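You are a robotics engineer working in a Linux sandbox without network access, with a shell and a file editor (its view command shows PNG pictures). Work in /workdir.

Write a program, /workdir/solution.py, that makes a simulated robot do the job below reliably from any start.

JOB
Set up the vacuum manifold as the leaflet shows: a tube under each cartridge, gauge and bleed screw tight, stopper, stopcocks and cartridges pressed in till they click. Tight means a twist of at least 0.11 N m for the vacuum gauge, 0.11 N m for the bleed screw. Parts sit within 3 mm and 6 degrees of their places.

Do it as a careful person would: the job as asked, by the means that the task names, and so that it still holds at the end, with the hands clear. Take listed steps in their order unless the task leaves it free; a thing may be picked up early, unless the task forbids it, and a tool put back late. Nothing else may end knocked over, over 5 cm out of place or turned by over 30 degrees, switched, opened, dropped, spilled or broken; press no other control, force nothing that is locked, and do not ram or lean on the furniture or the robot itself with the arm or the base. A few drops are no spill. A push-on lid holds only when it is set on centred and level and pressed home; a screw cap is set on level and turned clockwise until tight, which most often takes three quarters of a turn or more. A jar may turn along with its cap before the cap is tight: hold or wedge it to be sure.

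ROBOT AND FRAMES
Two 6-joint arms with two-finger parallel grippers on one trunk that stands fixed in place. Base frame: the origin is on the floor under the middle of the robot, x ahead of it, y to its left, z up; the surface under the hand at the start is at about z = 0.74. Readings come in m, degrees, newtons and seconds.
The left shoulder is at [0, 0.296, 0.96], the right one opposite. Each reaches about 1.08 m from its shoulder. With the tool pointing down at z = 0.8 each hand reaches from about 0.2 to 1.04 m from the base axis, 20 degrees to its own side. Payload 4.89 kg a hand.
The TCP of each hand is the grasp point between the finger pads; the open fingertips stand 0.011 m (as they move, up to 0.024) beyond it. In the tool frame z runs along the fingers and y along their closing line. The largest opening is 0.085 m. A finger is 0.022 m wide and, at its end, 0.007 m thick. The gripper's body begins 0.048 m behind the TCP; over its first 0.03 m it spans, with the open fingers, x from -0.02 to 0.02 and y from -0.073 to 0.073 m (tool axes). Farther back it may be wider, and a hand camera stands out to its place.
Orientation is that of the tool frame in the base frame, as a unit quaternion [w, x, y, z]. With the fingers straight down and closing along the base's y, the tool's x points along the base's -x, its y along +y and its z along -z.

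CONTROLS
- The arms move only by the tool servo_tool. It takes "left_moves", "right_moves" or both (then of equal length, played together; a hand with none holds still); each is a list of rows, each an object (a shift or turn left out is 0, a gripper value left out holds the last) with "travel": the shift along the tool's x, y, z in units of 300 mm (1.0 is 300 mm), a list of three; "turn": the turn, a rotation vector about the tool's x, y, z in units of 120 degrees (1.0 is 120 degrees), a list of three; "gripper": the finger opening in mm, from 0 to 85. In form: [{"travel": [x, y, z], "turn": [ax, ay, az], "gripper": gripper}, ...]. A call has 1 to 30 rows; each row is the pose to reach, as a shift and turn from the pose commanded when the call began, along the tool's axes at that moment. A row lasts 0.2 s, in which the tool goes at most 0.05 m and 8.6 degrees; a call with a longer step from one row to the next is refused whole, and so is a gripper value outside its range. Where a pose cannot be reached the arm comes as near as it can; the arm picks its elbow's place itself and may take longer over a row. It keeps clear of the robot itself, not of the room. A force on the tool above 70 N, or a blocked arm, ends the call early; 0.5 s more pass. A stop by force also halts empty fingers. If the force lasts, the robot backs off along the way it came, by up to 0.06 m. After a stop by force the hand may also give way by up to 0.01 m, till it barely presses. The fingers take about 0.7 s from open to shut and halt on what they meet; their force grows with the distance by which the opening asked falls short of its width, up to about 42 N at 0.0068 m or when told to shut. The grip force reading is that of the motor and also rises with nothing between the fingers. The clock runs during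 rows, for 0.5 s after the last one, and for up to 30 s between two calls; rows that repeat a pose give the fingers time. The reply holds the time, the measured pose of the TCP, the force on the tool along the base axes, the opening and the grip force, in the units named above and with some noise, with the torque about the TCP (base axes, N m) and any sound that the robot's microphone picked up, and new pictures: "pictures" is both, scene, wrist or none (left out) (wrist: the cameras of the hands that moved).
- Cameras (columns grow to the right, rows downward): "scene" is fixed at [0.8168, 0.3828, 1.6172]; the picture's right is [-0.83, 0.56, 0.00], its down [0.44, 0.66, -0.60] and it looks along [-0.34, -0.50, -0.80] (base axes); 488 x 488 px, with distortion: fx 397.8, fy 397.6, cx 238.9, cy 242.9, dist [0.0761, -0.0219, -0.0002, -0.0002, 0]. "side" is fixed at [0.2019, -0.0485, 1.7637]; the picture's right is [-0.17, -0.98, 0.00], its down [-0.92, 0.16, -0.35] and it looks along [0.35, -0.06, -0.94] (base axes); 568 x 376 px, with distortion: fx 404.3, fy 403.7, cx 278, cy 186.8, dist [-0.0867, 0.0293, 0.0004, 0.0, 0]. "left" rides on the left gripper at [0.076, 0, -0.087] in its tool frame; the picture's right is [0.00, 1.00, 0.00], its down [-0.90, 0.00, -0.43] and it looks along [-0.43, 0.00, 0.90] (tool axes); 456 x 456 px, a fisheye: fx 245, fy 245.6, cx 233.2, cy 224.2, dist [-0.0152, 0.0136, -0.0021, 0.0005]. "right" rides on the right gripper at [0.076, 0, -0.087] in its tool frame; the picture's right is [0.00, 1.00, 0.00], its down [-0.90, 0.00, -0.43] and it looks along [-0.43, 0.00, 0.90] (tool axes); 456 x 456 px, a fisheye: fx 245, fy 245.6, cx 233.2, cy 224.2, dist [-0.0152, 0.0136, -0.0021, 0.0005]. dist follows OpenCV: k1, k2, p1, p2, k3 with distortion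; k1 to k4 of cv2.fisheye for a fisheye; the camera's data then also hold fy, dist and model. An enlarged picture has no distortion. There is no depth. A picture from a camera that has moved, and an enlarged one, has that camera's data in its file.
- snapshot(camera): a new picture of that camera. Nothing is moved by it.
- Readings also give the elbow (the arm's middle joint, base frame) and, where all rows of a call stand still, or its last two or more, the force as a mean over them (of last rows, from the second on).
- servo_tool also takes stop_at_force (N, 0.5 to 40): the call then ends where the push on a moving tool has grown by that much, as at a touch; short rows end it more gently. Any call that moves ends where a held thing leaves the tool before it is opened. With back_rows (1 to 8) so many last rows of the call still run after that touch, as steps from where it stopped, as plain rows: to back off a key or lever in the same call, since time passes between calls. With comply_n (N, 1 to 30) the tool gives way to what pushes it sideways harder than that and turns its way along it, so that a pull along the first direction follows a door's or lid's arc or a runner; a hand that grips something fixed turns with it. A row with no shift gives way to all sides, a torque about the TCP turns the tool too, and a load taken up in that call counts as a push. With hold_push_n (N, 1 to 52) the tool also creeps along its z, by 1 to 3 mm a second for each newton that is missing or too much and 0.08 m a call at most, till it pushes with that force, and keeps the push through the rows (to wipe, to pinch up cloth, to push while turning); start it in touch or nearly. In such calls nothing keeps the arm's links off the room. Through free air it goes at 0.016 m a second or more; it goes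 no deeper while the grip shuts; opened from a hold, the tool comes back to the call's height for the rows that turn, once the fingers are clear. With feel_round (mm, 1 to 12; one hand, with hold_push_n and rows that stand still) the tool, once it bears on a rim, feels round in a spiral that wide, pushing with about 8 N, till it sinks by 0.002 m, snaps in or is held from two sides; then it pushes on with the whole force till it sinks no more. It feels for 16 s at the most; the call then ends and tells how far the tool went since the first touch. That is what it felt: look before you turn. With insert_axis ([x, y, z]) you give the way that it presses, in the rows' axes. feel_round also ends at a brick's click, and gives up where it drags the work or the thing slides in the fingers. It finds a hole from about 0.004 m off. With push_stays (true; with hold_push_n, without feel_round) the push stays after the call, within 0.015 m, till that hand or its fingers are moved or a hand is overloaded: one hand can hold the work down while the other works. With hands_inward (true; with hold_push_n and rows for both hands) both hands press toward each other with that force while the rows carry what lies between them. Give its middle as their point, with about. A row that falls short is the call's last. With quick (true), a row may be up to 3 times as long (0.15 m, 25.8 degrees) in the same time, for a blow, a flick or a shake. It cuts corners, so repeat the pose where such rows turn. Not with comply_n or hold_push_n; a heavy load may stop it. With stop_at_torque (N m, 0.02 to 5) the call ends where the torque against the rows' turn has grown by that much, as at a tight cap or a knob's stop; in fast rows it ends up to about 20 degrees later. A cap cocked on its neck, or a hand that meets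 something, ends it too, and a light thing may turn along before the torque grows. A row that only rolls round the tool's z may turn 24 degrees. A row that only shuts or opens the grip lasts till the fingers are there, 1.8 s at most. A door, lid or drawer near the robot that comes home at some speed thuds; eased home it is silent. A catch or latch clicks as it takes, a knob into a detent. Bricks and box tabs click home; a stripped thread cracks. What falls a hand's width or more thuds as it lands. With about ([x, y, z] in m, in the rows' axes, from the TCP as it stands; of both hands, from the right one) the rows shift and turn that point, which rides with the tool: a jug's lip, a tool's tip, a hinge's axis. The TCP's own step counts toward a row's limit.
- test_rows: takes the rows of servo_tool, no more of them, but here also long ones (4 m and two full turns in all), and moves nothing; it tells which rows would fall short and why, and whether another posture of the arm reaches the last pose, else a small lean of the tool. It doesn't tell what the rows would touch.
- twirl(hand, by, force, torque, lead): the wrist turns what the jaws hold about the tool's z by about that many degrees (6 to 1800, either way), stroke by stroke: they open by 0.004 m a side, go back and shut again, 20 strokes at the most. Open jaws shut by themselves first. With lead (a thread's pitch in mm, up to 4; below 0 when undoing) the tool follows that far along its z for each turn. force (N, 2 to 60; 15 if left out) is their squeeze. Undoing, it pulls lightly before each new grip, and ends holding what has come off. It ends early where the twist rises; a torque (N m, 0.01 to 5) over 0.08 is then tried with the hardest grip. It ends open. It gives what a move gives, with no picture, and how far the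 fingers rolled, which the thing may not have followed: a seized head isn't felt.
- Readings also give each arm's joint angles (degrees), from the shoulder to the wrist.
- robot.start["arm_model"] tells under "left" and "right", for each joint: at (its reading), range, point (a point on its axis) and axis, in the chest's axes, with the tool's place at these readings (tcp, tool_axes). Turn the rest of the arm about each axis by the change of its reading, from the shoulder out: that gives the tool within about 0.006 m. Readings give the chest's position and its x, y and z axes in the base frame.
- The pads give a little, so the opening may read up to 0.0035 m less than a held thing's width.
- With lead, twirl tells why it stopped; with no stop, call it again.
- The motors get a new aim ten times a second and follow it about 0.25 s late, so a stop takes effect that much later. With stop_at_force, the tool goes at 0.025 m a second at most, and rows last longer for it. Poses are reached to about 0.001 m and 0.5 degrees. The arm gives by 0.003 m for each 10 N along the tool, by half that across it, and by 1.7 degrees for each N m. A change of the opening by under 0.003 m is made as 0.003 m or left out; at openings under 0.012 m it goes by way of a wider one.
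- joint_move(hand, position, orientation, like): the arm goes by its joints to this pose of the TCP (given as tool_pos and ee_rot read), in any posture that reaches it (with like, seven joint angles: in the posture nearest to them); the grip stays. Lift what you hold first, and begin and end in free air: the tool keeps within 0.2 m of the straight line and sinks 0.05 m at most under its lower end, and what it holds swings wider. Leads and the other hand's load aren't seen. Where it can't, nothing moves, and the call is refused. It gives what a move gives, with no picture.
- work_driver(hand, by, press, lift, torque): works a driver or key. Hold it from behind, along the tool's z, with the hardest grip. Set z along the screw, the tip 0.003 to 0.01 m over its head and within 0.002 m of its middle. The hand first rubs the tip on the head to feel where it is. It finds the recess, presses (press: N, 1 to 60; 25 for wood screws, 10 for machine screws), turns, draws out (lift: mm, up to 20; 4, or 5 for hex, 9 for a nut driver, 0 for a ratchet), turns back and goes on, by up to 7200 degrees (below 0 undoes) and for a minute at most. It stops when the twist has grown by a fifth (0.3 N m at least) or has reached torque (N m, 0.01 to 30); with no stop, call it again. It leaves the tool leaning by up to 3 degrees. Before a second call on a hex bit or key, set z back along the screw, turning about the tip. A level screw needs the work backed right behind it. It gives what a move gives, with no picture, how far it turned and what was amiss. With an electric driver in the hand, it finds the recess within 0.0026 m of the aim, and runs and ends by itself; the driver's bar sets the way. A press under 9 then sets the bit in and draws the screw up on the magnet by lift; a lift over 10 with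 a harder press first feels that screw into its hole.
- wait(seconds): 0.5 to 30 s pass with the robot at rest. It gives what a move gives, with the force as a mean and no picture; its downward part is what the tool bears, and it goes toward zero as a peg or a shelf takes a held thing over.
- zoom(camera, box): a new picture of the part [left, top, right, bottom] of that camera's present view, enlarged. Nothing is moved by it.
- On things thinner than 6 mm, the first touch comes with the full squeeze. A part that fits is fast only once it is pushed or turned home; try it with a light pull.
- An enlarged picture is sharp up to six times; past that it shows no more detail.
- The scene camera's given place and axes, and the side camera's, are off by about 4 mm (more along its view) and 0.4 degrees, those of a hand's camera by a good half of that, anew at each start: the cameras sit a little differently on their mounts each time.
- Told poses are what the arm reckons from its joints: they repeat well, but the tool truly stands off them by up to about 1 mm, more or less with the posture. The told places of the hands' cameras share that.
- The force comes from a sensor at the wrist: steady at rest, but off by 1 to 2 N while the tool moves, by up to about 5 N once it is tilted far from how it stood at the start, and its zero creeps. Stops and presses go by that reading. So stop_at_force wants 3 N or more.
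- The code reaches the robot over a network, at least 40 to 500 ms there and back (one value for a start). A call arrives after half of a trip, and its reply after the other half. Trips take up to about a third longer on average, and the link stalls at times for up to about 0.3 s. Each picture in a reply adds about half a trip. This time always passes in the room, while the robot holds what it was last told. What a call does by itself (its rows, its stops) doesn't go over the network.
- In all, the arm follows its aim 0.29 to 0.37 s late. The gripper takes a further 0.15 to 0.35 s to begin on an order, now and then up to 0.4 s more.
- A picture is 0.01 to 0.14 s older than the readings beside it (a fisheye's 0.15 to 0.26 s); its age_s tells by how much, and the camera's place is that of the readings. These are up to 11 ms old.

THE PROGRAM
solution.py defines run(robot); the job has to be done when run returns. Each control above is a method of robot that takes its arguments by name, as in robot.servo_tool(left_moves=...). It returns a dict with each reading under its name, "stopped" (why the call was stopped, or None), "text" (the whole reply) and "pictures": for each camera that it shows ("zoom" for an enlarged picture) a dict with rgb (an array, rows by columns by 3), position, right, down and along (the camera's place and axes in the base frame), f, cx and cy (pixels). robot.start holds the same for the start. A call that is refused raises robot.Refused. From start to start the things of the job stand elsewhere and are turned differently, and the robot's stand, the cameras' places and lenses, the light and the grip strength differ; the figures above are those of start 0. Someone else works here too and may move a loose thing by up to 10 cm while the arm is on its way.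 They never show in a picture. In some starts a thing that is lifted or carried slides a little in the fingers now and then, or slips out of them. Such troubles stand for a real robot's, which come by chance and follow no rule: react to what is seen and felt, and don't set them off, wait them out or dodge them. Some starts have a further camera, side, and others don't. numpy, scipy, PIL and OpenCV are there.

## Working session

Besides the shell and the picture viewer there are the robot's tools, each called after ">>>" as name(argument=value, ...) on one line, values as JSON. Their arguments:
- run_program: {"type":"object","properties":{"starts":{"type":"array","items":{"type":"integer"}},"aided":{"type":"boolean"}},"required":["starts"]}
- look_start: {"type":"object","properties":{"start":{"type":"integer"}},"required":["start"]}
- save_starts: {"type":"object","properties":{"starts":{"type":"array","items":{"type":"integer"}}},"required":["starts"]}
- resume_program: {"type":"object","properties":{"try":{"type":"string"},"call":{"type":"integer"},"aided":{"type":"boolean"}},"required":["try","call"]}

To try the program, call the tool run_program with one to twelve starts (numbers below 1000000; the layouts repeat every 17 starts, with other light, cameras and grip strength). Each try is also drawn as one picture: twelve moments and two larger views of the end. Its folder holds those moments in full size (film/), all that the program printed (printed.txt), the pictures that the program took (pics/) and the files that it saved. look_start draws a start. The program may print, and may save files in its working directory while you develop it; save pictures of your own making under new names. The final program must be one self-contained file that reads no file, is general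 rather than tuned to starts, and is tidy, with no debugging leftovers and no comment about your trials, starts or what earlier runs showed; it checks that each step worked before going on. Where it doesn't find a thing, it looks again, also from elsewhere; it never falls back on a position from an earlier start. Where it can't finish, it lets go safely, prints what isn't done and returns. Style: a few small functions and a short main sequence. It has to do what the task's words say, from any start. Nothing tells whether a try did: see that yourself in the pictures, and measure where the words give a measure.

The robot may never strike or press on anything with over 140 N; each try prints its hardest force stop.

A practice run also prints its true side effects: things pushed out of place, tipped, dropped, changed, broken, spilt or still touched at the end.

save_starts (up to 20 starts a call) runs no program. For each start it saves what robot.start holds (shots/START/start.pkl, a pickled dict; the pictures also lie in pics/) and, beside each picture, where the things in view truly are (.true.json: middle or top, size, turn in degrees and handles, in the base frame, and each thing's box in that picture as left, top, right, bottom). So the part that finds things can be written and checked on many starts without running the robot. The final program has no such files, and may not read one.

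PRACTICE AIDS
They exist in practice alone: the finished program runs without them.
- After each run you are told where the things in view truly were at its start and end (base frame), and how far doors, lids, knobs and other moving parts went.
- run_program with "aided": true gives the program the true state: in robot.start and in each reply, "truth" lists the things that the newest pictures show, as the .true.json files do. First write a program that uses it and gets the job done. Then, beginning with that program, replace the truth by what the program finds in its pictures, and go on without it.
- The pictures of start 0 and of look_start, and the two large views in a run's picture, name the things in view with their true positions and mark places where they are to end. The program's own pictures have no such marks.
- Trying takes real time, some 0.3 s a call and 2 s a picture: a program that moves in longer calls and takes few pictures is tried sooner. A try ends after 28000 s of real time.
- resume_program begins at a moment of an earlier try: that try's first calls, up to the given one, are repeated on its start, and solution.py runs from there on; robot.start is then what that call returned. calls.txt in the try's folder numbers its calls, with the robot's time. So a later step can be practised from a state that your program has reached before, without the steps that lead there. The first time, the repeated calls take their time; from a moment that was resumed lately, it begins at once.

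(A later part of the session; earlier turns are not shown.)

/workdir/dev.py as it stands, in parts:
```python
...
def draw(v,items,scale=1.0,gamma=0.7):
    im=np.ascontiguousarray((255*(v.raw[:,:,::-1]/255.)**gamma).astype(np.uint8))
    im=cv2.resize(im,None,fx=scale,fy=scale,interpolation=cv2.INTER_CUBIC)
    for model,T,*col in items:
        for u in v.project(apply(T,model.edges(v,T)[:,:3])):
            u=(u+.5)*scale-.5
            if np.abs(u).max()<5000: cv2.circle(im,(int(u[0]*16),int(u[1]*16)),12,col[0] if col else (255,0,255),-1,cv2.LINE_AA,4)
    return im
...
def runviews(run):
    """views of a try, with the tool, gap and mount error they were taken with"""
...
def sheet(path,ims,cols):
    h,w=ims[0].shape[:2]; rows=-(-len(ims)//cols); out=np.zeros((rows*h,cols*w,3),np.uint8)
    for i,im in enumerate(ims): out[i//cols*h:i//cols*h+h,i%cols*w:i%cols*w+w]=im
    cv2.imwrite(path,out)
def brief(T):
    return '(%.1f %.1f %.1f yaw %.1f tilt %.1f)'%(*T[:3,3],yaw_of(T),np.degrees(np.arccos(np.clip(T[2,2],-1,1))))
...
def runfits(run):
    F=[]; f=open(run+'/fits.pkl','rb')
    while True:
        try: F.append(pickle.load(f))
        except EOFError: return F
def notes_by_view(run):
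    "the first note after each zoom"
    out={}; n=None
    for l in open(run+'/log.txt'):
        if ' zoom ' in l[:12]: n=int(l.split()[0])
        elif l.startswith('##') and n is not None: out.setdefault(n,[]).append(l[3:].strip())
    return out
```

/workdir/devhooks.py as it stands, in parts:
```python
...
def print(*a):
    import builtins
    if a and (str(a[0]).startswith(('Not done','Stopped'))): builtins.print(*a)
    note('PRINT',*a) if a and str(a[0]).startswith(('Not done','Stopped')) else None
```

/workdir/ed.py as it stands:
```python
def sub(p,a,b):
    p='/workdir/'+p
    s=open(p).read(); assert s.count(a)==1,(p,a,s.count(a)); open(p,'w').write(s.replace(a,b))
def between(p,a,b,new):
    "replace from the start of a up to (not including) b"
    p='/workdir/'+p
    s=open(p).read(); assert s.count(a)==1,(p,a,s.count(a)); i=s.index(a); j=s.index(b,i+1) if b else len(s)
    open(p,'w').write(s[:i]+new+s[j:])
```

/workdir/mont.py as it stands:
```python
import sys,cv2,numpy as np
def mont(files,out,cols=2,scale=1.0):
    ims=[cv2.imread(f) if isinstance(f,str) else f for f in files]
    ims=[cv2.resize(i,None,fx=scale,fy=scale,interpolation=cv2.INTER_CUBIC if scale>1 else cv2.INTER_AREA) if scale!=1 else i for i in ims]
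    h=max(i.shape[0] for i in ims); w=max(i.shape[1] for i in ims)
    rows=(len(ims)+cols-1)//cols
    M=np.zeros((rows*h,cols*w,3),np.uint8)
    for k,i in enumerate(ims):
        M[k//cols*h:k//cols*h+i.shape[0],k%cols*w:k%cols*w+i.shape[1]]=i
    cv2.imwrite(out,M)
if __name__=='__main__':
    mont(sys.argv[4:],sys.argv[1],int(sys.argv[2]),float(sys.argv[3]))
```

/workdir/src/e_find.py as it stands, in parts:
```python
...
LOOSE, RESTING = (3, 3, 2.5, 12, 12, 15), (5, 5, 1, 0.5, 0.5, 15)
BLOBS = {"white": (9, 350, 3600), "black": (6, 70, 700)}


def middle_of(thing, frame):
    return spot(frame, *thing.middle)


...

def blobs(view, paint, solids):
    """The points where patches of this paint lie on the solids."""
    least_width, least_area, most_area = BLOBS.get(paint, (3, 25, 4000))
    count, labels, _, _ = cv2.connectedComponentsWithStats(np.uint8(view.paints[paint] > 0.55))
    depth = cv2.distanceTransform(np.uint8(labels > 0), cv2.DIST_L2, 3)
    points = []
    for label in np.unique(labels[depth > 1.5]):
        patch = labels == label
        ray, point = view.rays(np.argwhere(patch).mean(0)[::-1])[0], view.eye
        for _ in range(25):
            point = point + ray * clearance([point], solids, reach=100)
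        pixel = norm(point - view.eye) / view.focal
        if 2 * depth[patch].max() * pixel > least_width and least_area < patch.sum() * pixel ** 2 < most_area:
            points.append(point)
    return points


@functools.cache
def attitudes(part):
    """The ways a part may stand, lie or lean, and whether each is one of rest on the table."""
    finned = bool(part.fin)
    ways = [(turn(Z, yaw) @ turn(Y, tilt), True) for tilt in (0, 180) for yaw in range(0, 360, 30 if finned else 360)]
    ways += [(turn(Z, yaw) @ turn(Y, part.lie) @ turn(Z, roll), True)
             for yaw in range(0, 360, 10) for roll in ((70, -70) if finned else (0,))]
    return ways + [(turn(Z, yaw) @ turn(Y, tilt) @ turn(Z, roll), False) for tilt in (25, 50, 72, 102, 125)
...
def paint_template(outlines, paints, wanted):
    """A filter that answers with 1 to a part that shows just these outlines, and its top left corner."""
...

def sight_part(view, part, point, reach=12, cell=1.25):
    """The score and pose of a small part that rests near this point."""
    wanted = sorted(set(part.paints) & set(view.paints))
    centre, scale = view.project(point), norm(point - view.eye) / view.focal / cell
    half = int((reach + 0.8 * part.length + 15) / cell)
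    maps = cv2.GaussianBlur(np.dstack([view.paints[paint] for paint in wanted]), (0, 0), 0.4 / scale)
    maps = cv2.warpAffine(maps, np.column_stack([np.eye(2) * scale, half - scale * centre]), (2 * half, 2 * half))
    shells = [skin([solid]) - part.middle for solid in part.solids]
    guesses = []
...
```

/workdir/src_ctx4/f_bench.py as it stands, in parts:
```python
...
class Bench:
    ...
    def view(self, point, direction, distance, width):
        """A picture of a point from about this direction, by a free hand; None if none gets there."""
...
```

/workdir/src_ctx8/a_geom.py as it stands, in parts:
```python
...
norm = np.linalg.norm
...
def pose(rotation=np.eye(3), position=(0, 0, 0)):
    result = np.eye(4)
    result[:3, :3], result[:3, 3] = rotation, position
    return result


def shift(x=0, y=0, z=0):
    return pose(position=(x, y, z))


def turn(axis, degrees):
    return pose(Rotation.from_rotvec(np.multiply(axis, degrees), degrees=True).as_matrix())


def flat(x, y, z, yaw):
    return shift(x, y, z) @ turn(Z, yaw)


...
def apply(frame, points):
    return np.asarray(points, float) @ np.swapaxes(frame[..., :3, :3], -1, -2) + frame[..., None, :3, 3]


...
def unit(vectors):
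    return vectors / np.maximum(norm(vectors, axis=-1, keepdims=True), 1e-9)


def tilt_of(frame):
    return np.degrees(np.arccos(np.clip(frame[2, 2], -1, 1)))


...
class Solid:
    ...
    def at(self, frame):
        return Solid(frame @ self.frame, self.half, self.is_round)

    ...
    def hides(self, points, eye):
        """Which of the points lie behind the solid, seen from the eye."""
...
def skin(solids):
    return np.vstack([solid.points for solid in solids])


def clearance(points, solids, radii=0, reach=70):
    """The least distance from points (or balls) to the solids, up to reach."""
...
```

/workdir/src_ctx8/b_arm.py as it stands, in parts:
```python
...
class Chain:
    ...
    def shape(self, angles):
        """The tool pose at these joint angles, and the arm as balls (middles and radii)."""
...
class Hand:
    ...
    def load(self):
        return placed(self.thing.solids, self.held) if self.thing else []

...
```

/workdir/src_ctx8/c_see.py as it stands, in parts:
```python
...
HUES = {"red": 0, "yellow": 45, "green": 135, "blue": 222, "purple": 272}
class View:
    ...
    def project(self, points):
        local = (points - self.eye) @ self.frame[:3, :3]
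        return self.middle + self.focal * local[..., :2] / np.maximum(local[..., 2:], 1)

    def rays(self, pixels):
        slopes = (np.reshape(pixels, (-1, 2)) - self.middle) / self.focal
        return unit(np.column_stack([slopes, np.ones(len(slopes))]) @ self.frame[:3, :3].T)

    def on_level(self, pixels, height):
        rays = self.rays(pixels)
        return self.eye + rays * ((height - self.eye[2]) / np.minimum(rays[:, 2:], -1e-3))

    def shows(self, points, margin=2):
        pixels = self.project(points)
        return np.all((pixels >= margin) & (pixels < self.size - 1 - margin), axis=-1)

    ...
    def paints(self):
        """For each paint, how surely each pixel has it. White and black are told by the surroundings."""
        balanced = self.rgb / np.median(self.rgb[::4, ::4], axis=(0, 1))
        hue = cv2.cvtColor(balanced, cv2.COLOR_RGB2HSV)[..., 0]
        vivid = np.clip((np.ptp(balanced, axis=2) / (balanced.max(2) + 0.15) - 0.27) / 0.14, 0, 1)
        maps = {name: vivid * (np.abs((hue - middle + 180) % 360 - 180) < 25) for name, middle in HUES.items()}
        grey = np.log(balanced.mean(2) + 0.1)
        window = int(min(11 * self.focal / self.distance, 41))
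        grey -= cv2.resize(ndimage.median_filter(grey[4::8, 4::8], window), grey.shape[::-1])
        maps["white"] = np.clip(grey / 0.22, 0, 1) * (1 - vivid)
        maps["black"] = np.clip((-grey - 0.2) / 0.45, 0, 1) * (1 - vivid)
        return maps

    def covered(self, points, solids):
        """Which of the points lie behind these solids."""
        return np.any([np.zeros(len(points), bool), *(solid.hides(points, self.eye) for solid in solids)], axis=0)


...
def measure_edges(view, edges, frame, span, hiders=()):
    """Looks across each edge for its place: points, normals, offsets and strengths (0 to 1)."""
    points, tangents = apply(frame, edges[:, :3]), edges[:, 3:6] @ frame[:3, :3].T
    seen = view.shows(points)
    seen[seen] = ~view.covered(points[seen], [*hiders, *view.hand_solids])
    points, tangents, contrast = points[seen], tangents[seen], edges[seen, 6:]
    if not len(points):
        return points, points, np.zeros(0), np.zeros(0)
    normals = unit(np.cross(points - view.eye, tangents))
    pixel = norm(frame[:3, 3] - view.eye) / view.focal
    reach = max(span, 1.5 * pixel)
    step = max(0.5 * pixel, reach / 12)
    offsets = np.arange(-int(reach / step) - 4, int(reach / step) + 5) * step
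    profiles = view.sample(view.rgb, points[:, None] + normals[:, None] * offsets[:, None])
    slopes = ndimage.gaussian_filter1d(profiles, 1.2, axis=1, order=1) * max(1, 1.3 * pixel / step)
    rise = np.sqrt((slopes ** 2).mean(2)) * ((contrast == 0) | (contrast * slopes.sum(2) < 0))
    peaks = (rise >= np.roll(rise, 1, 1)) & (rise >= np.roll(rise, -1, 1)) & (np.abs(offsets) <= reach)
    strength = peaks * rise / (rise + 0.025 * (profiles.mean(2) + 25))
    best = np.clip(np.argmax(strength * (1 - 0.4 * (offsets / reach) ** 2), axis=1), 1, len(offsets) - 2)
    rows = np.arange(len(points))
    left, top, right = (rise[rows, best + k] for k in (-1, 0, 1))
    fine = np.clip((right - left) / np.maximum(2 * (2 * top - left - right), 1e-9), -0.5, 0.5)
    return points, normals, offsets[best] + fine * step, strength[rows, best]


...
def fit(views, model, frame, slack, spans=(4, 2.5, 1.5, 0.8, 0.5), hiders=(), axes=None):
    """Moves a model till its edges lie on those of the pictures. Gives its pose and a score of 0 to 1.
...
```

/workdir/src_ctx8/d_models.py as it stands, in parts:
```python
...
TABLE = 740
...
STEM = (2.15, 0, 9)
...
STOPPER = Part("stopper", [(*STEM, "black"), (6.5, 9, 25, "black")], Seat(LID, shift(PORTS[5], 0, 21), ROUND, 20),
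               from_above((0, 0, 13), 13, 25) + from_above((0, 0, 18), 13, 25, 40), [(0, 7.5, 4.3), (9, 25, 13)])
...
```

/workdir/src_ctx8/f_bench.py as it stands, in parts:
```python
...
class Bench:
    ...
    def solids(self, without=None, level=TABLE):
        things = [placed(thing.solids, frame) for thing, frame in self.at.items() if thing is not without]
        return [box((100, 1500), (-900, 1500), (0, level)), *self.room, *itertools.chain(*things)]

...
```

View /workdir/v/a.png

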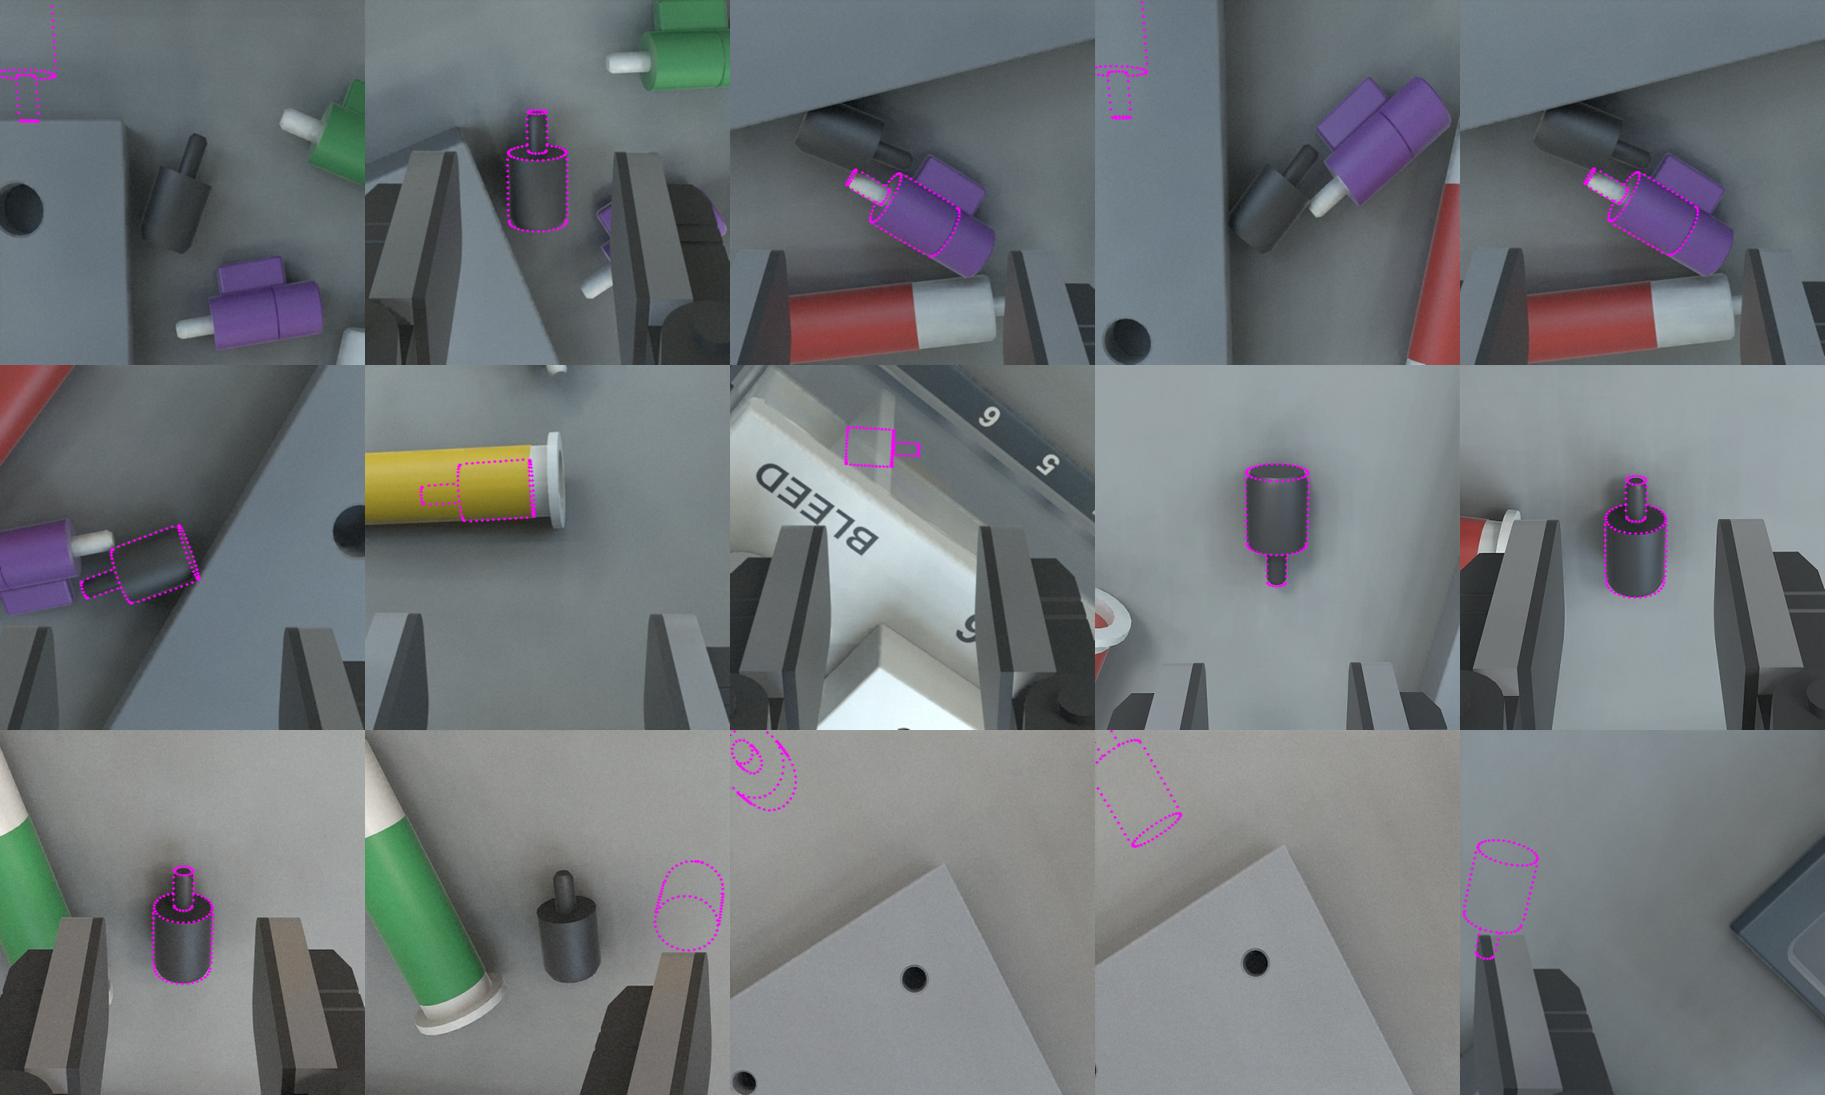

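```bash
cd /workdir && python3 - <<'EOF'
from ed import *
sub('src/c_see.py','''        maps["black"] = np.clip((-grey - 0.2) / 0.45, 0, 1) * (1 - vivid)
        return maps

    def covered(self, points, solids):
        """Which of the points lie behind these solids."""
        return np.any([np.zeros(len(points), bool), *(solid.hides(points, self.eye) for solid in solids)], axis=0)
''','''        maps["black"] = np.clip((-grey - 0.2) / 0.45, 0, 1) * (1 - vivid) * self.beside(self.hand_solids)
        return maps

    def covered(self, points, solids):
        """Which of the points lie behind these solids."""
        return np.any([np.zeros(len(points), bool), *(solid.hides(points, self.eye) for solid in solids)], axis=0)

    def sees(self, points, hiders):
        seen = self.shows(points)
        seen[seen] = ~self.covered(points[seen], [*hiders, *self.hand_solids])
        return seen

    def beside(self, solids):
        """A picture that is 0 on these solids and 1 beside them."""
        pixels = np.indices(self.size // 4).T * 4 + 1.5
        free = ~self.covered(self.eye + 2000 * self.rays(pixels), solids)
        return cv2.resize(cv2.erode(np.float32(free).reshape(pixels.shape[:2]), None), self.rgb.shape[1::-1])

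    def hit(self, pixel, solids):
        """The point of the solids that a pixel shows."""
        ray, point = self.rays(pixel)[0], self.eye
        for _ in range(25):
            point = point + ray * clearance([point], solids, reach=100)
        return point
''')
sub('src/c_see.py','''    seen = view.shows(points)
    seen[seen] = ~view.covered(points[seen], [*hiders, *view.hand_solids])
    points, tangents''','''    seen = view.sees(points, hiders)
    points, tangents''')
sub('src/e_find.py','''BLOBS = {"white": (9, 350, 3600), "black": (6, 70, 700)}
''','')
between('src/e_find.py','def blobs(','@functools.cache\ndef attitudes','''def blobs(view, paint, solids):
    """The points where patches of this paint lie on the solids."""
    least_width, least_area, most_area = (9, 350, 3600) if paint == "white" else (3, 25, 4000)
    _, labels = cv2.connectedComponents(np.uint8(view.paints[paint] > 0.55))
    depth = cv2.distanceTransform(np.uint8(labels > 0), cv2.DIST_L2, 3)
    points = []
    for label in np.unique(labels[depth > 1.5]):
        patch = labels == label
        point = view.hit(np.argwhere(patch).mean(0)[::-1], solids)
        pixel = norm(point - view.eye) / view.focal
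        if 2 * depth[patch].max() * pixel > least_width and least_area < patch.sum() * pixel ** 2 < most_area:
            points.append(point)
    return points


def dark_spots(view, solids, known):
    """The points of the solids that look black beside the known things, the darkest first."""
    size = 4 * view.focal / view.distance
    dark = cv2.GaussianBlur(view.paints["black"] * view.beside(known), (0, 0), size)
    peaks = np.argwhere((dark == ndimage.maximum_filter(dark, int(5 * size))) & (dark > 0.35))
    return [view.hit(peak[::-1], solids) for peak in sorted(peaks, key=lambda peak: -dark[tuple(peak)])[:40]]


''')
between('src/e_find.py','def sight_part(',None,'''def sharp_edges(rgb):
    """Two layers that tell the direction of sharp edges, as its doubled angle. Soft shadows count little."""
    grey = np.log(rgb + 25)
    fine = cv2.GaussianBlur(grey, (0, 0), 0.7) - cv2.GaussianBlur(grey, (0, 0), 3)
    field = ((np.gradient(fine, axis=1) + 1j * np.gradient(fine, axis=0)) ** 2).mean(2)
    field /= np.abs(field) + 0.006 ** 2
    return cv2.GaussianBlur(np.float32(np.dstack([field.real, field.imag])), (0, 0), 1)


def edge_template(starts, ends, shape):
    """The filter for sharp edges that answers to these short lines."""
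    angles = -(unit(ends - starts) @ (1, 1j)) ** 2 / len(starts)
    template = np.zeros(shape, np.complex64)
    np.add.at(template, tuple(np.rint(starts).astype(int).T[::-1]), angles)
    return np.dstack([template.real, template.imag])


def sight_part(view, part, point):
    """The score and pose of a small part that rests near this point.

    It is matched by its paints. The black stopper, which looks like a shadow, is matched by its edges too.
    """
    wanted = sorted(set(part.paints) & set(view.paints))
    cell = 0.36 if part is STOPPER else 1.25
    centre, scale = view.project(point), norm(point - view.eye) / view.focal / cell
    half = int((0.8 * part.length + (15 if part is STOPPER else 27)) / cell)

    def cropped(image, **options):
        return cv2.warpAffine(cv2.GaussianBlur(image, (0, 0), 0.4 / scale),
                              np.column_stack([np.eye(2) * scale, half - scale * centre]), (2 * half, 2 * half), **options)

    def cells(points):
        return (view.project(points) - centre) * scale + half

    maps = cropped(np.dstack([view.paints[paint] for paint in wanted]))
    if part is STOPPER:
        maps = np.dstack([0.4 * maps, sharp_edges(cropped(view.rgb, borderMode=cv2.BORDER_REPLICATE))])
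    shells = [skin([solid]) for solid in part.solids]
    guesses = []
    for spin, at_rest in attitudes(part):
        frame = spin @ shift(*-part.middle)
        in_hole = STEM[2] * (spin[2, 2] > 0.99 and point[2] > TABLE + 8)
        height = point[2] - in_hole - apply(frame, np.vstack(shells))[:, 2].min()
        frame = shift(*view.on_level(centre, height)[0]) @ frame
        order = np.argsort([-norm(apply(frame, shell).mean(0) - view.eye) for shell in shells])
        template, corner = paint_template([cells(apply(frame, shells[i])) for i in order],
                                          [part.paints[i] for i in order], wanted)
        if part is STOPPER:
            edges = part.edges(view, frame)
            ends = (cells(apply(frame, edges[:, :3] + step * edges[:, 3:6])) - corner for step in (0, 0.1))
            template = np.dstack([template, edge_template(*ends, template.shape[:2])])
        if max(template.shape) <= 2 * half:
            _, match, _, place = cv2.minMaxLoc(cv2.matchTemplate(maps, template, cv2.TM_CCORR))
            middle = view.on_level(centre + (place - corner) / scale, height)[0]
            guesses.append((match + 0.04 * at_rest, middle, spin, at_rest))
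    return best_guess(view, part, sorted(guesses, key=lambda guess: -guess[0]))


def best_guess(view, part, guesses):
    """Fits a part from the best few guesses that differ. Gives the best score and pose."""
    found = []
    for match, middle, spin, at_rest in guesses:
        if match < max(0.3, guesses[0][0] - 0.15) or len(found) == 5:
            break
        if all(spin[:3, 2] @ other[:3, 2] < 0.9 or part.fin and spin[:3, 0] @ other[:3, 0] < 0.5 or at_rest > rested
               for _, _, other, rested in found):
            frame, score = fit([view], part, shift(*middle) @ spin @ shift(*-part.middle), RESTING if at_rest else LOOSE,
                               (3, 2, 1.2, 0.8), axes=shift(*middle))
            found.append(((match + score + 0.04 * at_rest) / 2, frame, spin, at_rest))
    return max(found, key=lambda item: item[0], default=(0, None))[:2]
''')
EOF
cat > t_stop3.py <<'EOF'
from dev import *
ALL=[]
for arg in sys.argv[1:]:
    run,ns=arg.split(':'); run='runs/'+run; V={v.n:v for v in runviews(run)}
    for n in map(int,ns.split(',')):
        v=V[n]; t=time.time()
        s,f=sight_part(v,STOPPER,v.on_level(v.size/2,740)[0])
        print(run,n,'%.1fs %.2f'%(time.time()-t,s),f is not None and brief(f))
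        im=draw(v,[(STOPPER,f)] if s else [],.8,.75); cv2.putText(im,'%d %.2f'%(n,s),(5,20),0,.7,(0,255,255),2); ALL.append(im)
sheet('v/a.png',ALL,5)
EOF
python3 t_stop3.py 030_start36:278,283,308,324,340,377,357,410 030_start34:217,229 030_start33:368,370,246,242 030_start25:277
```

```text
runs/030_start36 278 0.7s 0.64 (781.3 -443.6 746.5 yaw 159.3 tilt 90.0)
runs/030_start36 283 0.7s 0.65 (781.1 -444.0 746.4 yaw -19.8 tilt 90.1)
runs/030_start36 308 0.7s 0.50 (712.4 -437.5 740.7 yaw 59.8 tilt 24.2)
runs/030_start36 324 0.7s 0.63 (728.3 -447.4 746.7 yaw 140.2 tilt 90.0)
runs/030_start36 340 0.7s 0.50 (709.0 -437.2 740.9 yaw 58.6 tilt 29.1)
runs/030_start36 377 0.7s 0.49 (723.6 -450.3 746.6 yaw -44.5 tilt 90.0)
runs/030_start36 357 0.7s 0.52 (515.2 -222.7 742.5 yaw 122.8 tilt 66.2)
runs/030_start36 410 0.7s 0.54 (688.9 -164.6 741.1 yaw -149.9 tilt 30.8)
runs/030_start34 217 0.7s 0.80 (495.8 -333.5 746.5 yaw 100.6 tilt 89.9)
runs/030_start34 229 0.7s 0.80 (442.2 -318.6 746.2 yaw 169.0 tilt 90.2)
runs/030_start33 368 0.7s 0.79 (457.2 -283.3 746.2 yaw -169.9 tilt 90.2)
runs/030_start33 370 0.8s 0.79 (457.7 -283.3 746.3 yaw -170.0 tilt 90.2)
runs/030_start33 246 0.7s 0.46 (554.0 -256.8 765.0 yaw -180.0 tilt 180.0)
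runs/030_start33 242 0.7s 0.43 (523.7 -198.6 740.0 yaw -0.0 tilt 0.0)
runs/030_start25 277 0.7s 0.58 (647.4 -231.7 741.6 yaw 164.7 tilt 49.4)
```

View /workdir/v/a.png

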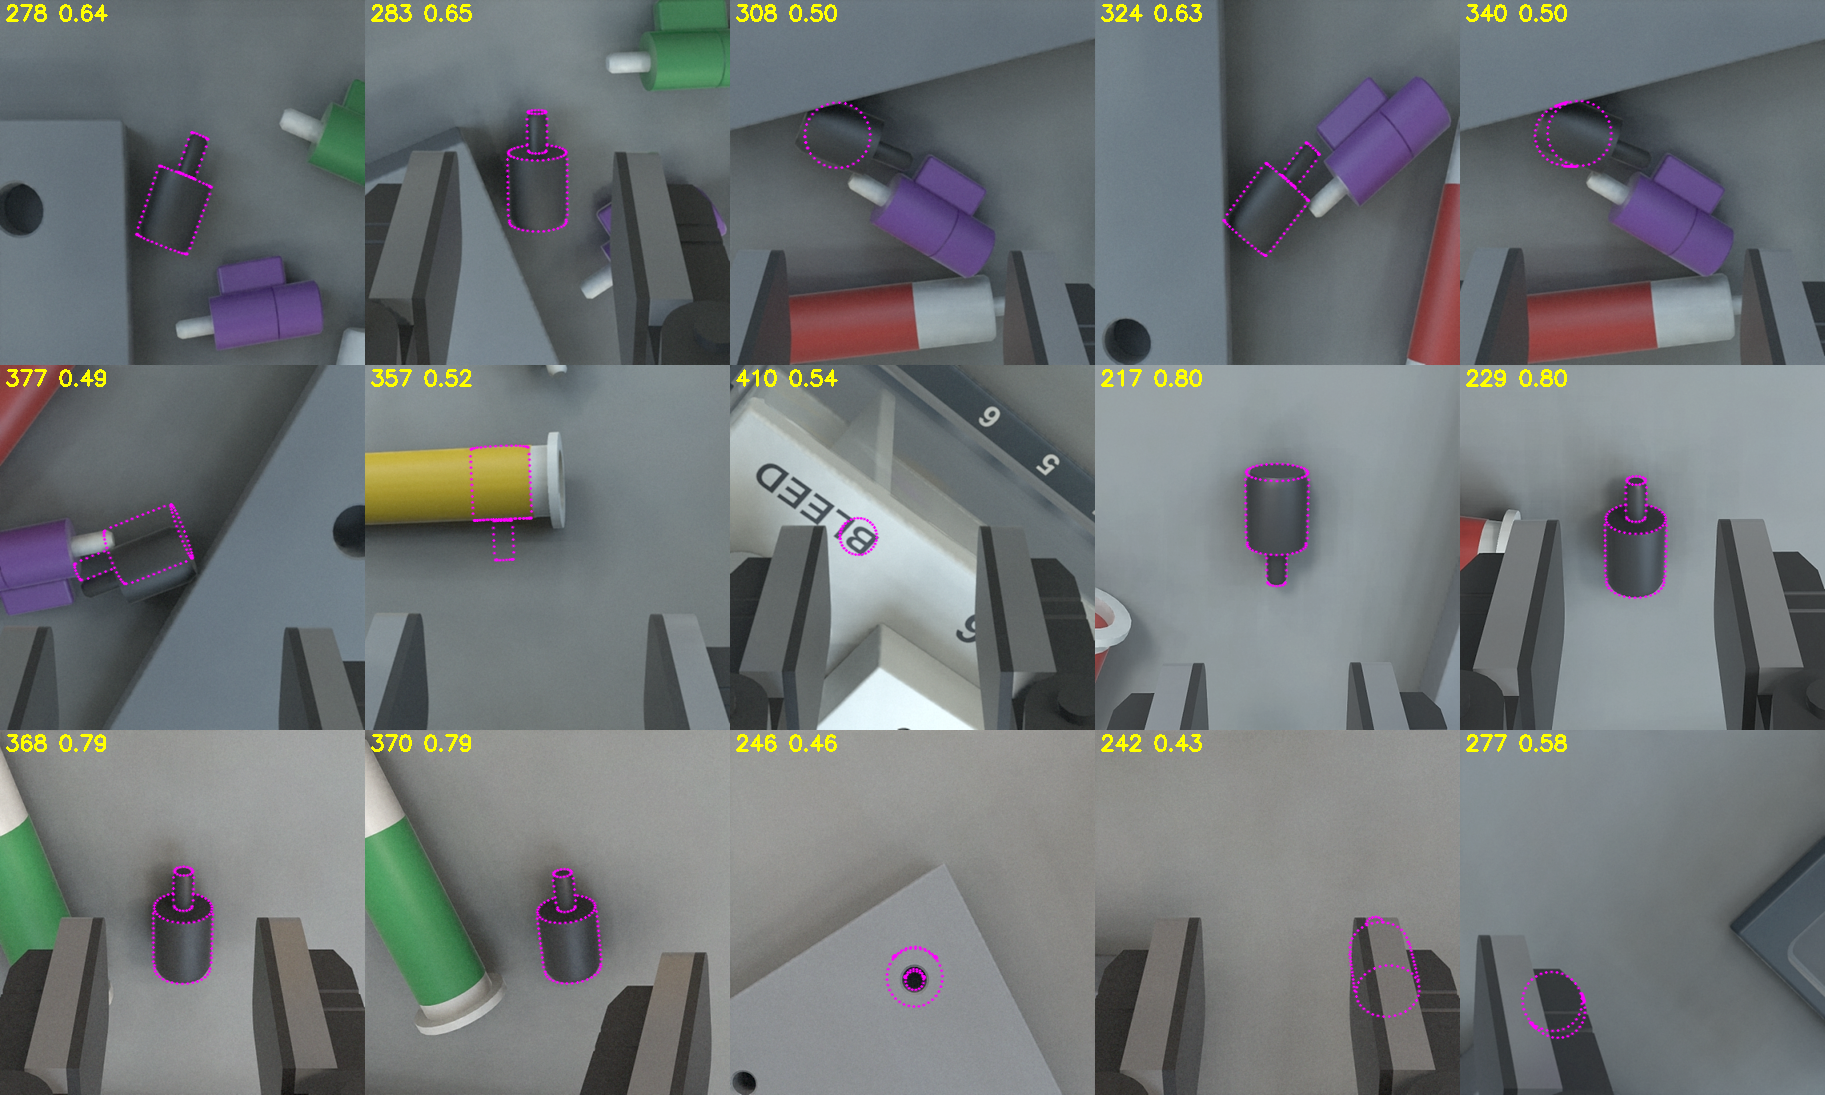

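```bash
cd /workdir && cat > mk_stop.py <<'EOF'
from dev import *
import re,os
S=[]
for run in sorted(glob.glob('runs/02[3-9]_*')+glob.glob('runs/030_*')):
    if not os.path.exists(run+'/fits.pkl'): continue
    try: V={v.n:v for v in runviews(run)}
    except Exception as e: print(run,e); continue
    N=notes_by_view(run)
    for r in runfits(run):
        if r['thing']!='stopper' or r['views'][-1] not in V: continue
        l=(N.get(r['views'][-1]) or [''])[0]
        m=re.match(r'measure stopper ([0-9.]+)',l)
        if not m: continue
        s=float(m[1]); f=r['frame']; kind='true' if s>=0.6 else 'unsure' if s>0.45 else 'false'
        n=r['views'][0]
        if run.endswith('030_start33') and n<366 or run.endswith('030_start25'): kind='false'
        if run.endswith('030_start36') and n>300:
            kind='false'
            if n in (308,324,340,377): kind='true'; f=flat(728.3,-447.4,746.7,140.2)@turn(Y,90)
        for k in r['views']: S.append((run,k,kind,s,f))
pickle.dump(S,open('stopset.pkl','wb'))
from collections import Counter
print(Counter(x[2] for x in S)); print([(x[0][5:],x[1],x[3]) for x in S if x[2]=='unsure'])
EOF
python3 mk_stop.py
```

```text
Counter({'true': 150, 'false': 114, 'unsure': 16})
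[('023_start2', 379, 0.54), ('023_start2', 381, 0.54), ('023_start2', 392, 0.57), ('023_start2', 394, 0.57), ('023_start2', 396, 0.57), ('023_start2', 398, 0.57), ('023_start2', 400, 0.56), ('023_start2', 402, 0.56), ('023_start2', 417, 0.57), ('023_start2', 419, 0.57), ('023_start2', 422, 0.59), ('023_start2', 424, 0.59), ('028_start10', 275, 0.47), ('028_start10', 277, 0.47), ('030_start22', 233, 0.55), ('030_start22', 235, 0.55)]
```

```bash
cd /workdir && python3 - <<'EOF'
from ed import *
between('src/e_find.py','def sharp_edges(',None,'''def best_guess(view, part, guesses):
    """Fits a part from the best few guesses that differ. Gives the best score and pose."""
    guesses.sort(key=lambda guess: -guess[0])
    found = []
    for match, middle, spin, at_rest in guesses:
        if match < max(0.3, guesses[0][0] - 0.15) or len(found) == 5:
            break
        if all(spin[:3, 2] @ other[:3, 2] < 0.9 or part.fin and spin[:3, 0] @ other[:3, 0] < 0.5 or at_rest > rested
               for _, _, other, rested in found):
            frame, score = fit([view], part, shift(*middle) @ spin @ shift(*-part.middle), RESTING if at_rest else LOOSE,
                               (3, 2, 1.2, 0.8), axes=shift(*middle))
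            found.append(((match + score + 0.04 * at_rest) / 2, frame, spin, at_rest))
    return max(found, key=lambda item: item[0], default=(0, None))[:2]


def poses_at(view, part, point):
    """Yields a part's attitudes with its middle in line with a point that it rests near."""
    shell = skin(part.solids) - part.middle
    for spin, at_rest in attitudes(part):
        in_hole = STEM[2] * (spin[2, 2] > 0.99 and point[2] > TABLE + 8)
        yield view.on_level(view.project(point), point[2] - in_hole - apply(spin, shell)[:, 2].min())[0], spin, at_rest


class Cutout:
    """A square of a picture round a point, in cells of a given size."""

    def __init__(self, view, point, reach, cell):
        self.view, self.centre, self.half = view, view.project(point), int(reach / cell)
        self.scale = norm(point - view.eye) / view.focal / cell

    def of(self, image):
        mapping = np.column_stack([np.eye(2) * self.scale, self.half - self.scale * self.centre])
        return cv2.warpAffine(cv2.GaussianBlur(image, (0, 0), 0.4 / self.scale), mapping, (2 * self.half,) * 2)

    def cells(self, points):
        return (self.view.project(points) - self.centre) * self.scale + self.half

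    def match(self, maps, template, corner, height):
        """How well a template matches at best, and where the point then is at this height."""
        _, score, _, place = cv2.minMaxLoc(cv2.matchTemplate(maps, template, cv2.TM_CCORR))
        return score, self.view.on_level(self.centre + (place - corner) / self.scale, height)[0]


def sight_by_paint(view, part, point):
    """The score and pose of a small part that rests near this point."""
    wanted = sorted(set(part.paints) & set(view.paints))
    cutout = Cutout(view, point, 0.8 * part.length + 27, 1.25)
    maps = cutout.of(np.dstack([view.paints[paint] for paint in wanted]))
    guesses = []
    for middle, spin, at_rest in poses_at(view, part, point):
        shells = [middle + apply(spin, solid.points - part.middle) for solid in part.solids]
        order = np.argsort([-norm(shell.mean(0) - view.eye) for shell in shells])
        template, corner = paint_template([cutout.cells(shells[i]) for i in order], [part.paints[i] for i in order], wanted)
        if max(template.shape) <= len(maps):
            match, middle = cutout.match(maps, template, corner, middle[2])
            guesses.append((match + 0.04 * at_rest, middle, spin, at_rest))
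    return best_guess(view, part, guesses)


def sight_by_edges(view, part, point):
    """The score and pose of a black part near this point. Its sharp edges tell it from a shadow."""
    cutout = Cutout(view, point, 35, CELL)
    grey = np.log(cutout.of(view.rgb) + 25)
    fine = cv2.GaussianBlur(grey, (0, 0), 0.7) - cv2.GaussianBlur(grey, (0, 0), 3)
    field = ((np.gradient(fine, axis=1) + 1j * np.gradient(fine, axis=0)) ** 2).mean(2)
    field *= (cutout.of(view.beside(view.hand_solids)) > 0.99) / (np.abs(field) + KK ** 2)
    dark = np.minimum(DK * cutout.of(view.paints["black"]), 1)
    maps = cv2.GaussianBlur(np.float32(np.dstack([field.real, field.imag, dark])), (0, 0), SG)
    guesses = []
    for middle, spin, at_rest in poses_at(view, part, point):
        if at_rest:
            frame = shift(*middle) @ spin @ shift(*-part.middle)
            edges = part.edges(view, frame)
            starts, ends = (cutout.cells(apply(frame, edges[:, :3] + step * edges[:, 3:6])) for step in (0, 0.1))
            inside, corner = paint_template([cutout.cells(apply(frame, solid.points)) for solid in part.solids],
                                            part.paints, ["black"])
            lines = np.zeros(inside.shape[:2], np.complex64)
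            np.add.at(lines, tuple(np.rint(starts - corner).astype(int).T[::-1]), -(unit(ends - starts) @ (1, 1j)) ** 2 / len(edges))
            template = np.dstack([lines.real, lines.imag, PW * np.maximum(inside, 0)])
            match, middle = cutout.match(maps, template, corner, middle[2])
            guesses.append((match - UP * abs(spin[2, 2]), middle, spin, at_rest))
    return best_guess(view, part, guesses)

CELL,KK,DK,SG,PW,UP=0.36,0.006,3,1,0.25,0.05


def sight_part(view, part, point):
    return (sight_by_edges if part is STOPPER else sight_by_paint)(view, part, point)
''')
EOF
cat > t_stop4.py <<'EOF'
from dev import *
import multiprocessing as mp, os
for k,v in os.environ.items():
    if k in ('CELL','KK','DK','SG','PW','UP'): globals()[k]=float(v); sys.modules['dev'].__dict__[k]=float(v)
S=[s for s in pickle.load(open('stopset.pkl','rb')) if s[2]!='unsure']
S=[s for i,s in enumerate(S) if '030_start36' in s[0] or i%3==0]
def job(run):
    V={v.n:v for v in runviews(run)}; out=[]
    for r,n,kind,s,f in S:
        if r!=run: continue
        v=V[n]; lvl=740 if kind=='false' or tilt_of(f)>20 else f[2,3]+9
        sc,g=sight_part(v,STOPPER,v.on_level(v.size/2,lvl)[0])
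        ok=g is not None and norm(middle_of(STOPPER,g)-middle_of(STOPPER,f))<4 and g[:3,2]@f[:3,2]>0.9
        out.append((run,n,kind,sc,ok,g))
    return out
with mp.Pool(2) as p: R=sum(p.map(job,sorted({s[0] for s in S})),[])
t=[r for r in R if r[2]=='true']; f=[r for r in R if r[2]=='false']
print('true ok',sum(r[4] for r in t),'of',len(t),'scores',np.percentile([r[3] for r in t if r[4]],[0,5,20,50]))
print('missed',[(r[0][5:],r[1],round(r[3],2)) for r in t if not r[4]])
print('false',[(r[0][5:],r[1],round(r[3],2)) for r in sorted(f,key=lambda r:-r[3])[:8]],len(f))
EOF
time python3 t_stop4.py
```

```text
true ok 59 of 63 scores [0.53 0.62 0.68 0.73]
missed [('028_start13', 780, np.float64(0.84)), ('030_start36', 308, np.float64(0.56)), ('030_start36', 326, np.float64(0.57)), ('030_start36', 340, np.float64(0.56))]
false [('023_start7', 413, np.float64(0.71)), ('028_start19', 284, np.float64(0.7)), ('028_start19', 344, np.float64(0.63)), ('028_start19', 457, np.float64(0.6)), ('028_start19', 310, np.float64(0.56)), ('030_start36', 431, np.float64(0.46)), ('030_start33', 330, np.float64(0.44)), ('028_start20', 253, np.float64(0.44))] 44
real	0m51.426s
user	1m20.262s
sys	0m3.084s
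```

```bash
cd /workdir && python3 t_stop3.py 028_start13:780 030_start36:308,326,340,310 023_start7:413 028_start19:284,344,457,310
```

```text
runs/028_start13 780 0.3s 0.90 (482.3 176.0 739.8 yaw 0.0 tilt 0.2)
runs/030_start36 308 0.3s 0.56 (714.3 -445.6 746.4 yaw 134.1 tilt 90.0)
runs/030_start36 326 0.3s 0.57 (714.4 -447.2 746.5 yaw -55.0 tilt 90.0)
runs/030_start36 340 0.3s 0.56 (714.3 -446.0 746.4 yaw 136.8 tilt 90.0)
runs/030_start36 310 0.3s 0.58 (728.0 -445.7 746.5 yaw 139.0 tilt 90.0)
runs/023_start7 413 0.3s 0.71 (730.4 -458.1 746.6 yaw -142.9 tilt 89.9)
runs/028_start19 284 0.3s 0.70 (781.0 -442.8 746.4 yaw -19.6 tilt 90.1)
runs/028_start19 344 0.3s 0.63 (600.0 179.0 740.1 yaw 0.0 tilt 0.0)
runs/028_start19 457 0.3s 0.60 (640.3 -472.9 746.4 yaw -70.3 tilt 90.0)
runs/028_start19 310 0.3s 0.56 (596.8 173.1 740.0 yaw -0.0 tilt 0.0)
```

View /workdir/v/a.png

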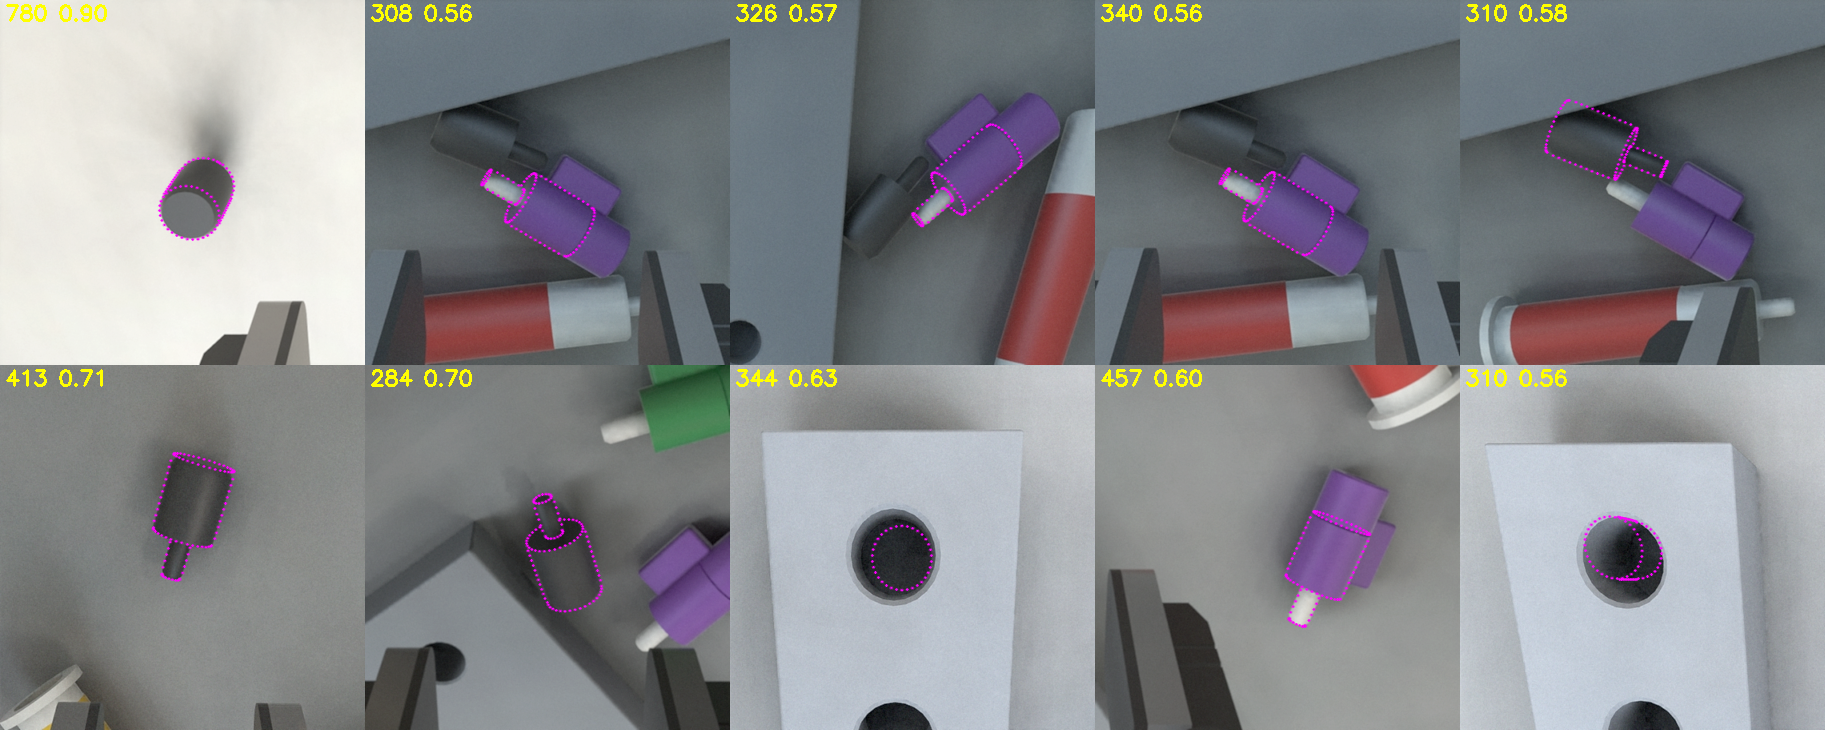

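```bash
cd /workdir && python3 - <<'EOF'
from ed import *
sub('src/e_find.py','''    dark = np.minimum(DK * cutout.of(view.paints["black"]), 1)
''','''    dark = cutout.of(np.minimum(DK * view.paints["black"], 1) - 2 * sum(view.paints[hue] for hue in HUES))
''')
EOF
python3 t_stop4.py; KK=0.004 python3 t_stop4.py; SG=1.4 python3 t_stop4.py; PW=0.15 python3 t_stop4.py; PW=0.35 python3 t_stop4.py
```

```text
true ok 62 of 63 scores [0.52 0.54 0.68 0.73]
missed [('028_start13', 780, np.float64(0.84))]
false [('023_start7', 413, np.float64(0.71)), ('028_start19', 284, np.float64(0.7)), ('028_start19', 344, np.float64(0.63)), ('028_start19', 310, np.float64(0.55)), ('030_start33', 330, np.float64(0.44)), ('028_start20', 253, np.float64(0.44)), ('030_start33', 354, np.float64(0.42)), ('030_start33', 258, np.float64(0.41))] 44
true ok 61 of 63 scores [0.52 0.54 0.69 0.74]
missed [('028_start13', 780, np.float64(0.85)), ('030_start36', 377, np.float64(0.52))]
false [('023_start7', 413, np.float64(0.72)), ('028_start19', 284, np.float64(0.71)), ('028_start19', 344, np.float64(0.64)), ('028_start19', 310, np.float64(0.56)), ('030_start33', 330, np.float64(0.44)), ('028_start20', 253, np.float64(0.44)), ('030_start33', 354, np.float64(0.42)), ('030_start33', 258, np.float64(0.42))] 44
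true ok 61 of 63 scores [0.5  0.52 0.66 0.71]
missed [('028_start13', 780, np.float64(0.83)), ('030_start36', 377, np.float64(0.49))]
false [('023_start7', 413, np.float64(0.69)), ('028_start19', 284, np.float64(0.67)), ('028_start19', 344, np.float64(0.61)), ('028_start19', 310, np.float64(0.54)), ('030_start33', 330, np.float64(0.43)), ('028_start20', 253, np.float64(0.42)), ('030_start33', 354, np.float64(0.41)), ('030_start33', 258, np.float64(0.4))] 44
true ok 62 of 63 scores [0.47 0.49 0.63 0.68]
missed [('028_start13', 780, np.float64(0.8))]
false [('023_start7', 413, np.float64(0.66)), ('028_start19', 284, np.float64(0.66)), ('028_start19', 344, np.float64(0.58)), ('028_start19', 310, np.float64(0.51)), ('028_start20', 253, np.float64(0.44)), ('030_start33', 330, np.float64(0.43)), ('030_start33', 270, np.float64(0.41)), ('030_start33', 258, np.float64(0.41))] 44
true ok 62 of 63 scores [0.56 0.59 0.73 0.78]
missed [('028_start13', 780, np.float64(0.88))]
false [('023_start7', 413, np.float64(0.76)), ('028_start19', 284, np.float64(0.75)), ('028_start19', 344, np.float64(0.68)), ('028_start19', 310, np.float64(0.61)), ('030_start33', 330, np.float64(0.45)), ('028_start19', 404, np.float64(0.44)), ('028_start20', 253, np.float64(0.44)), ('030_start36', 414, np.float64(0.44))] 44
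```

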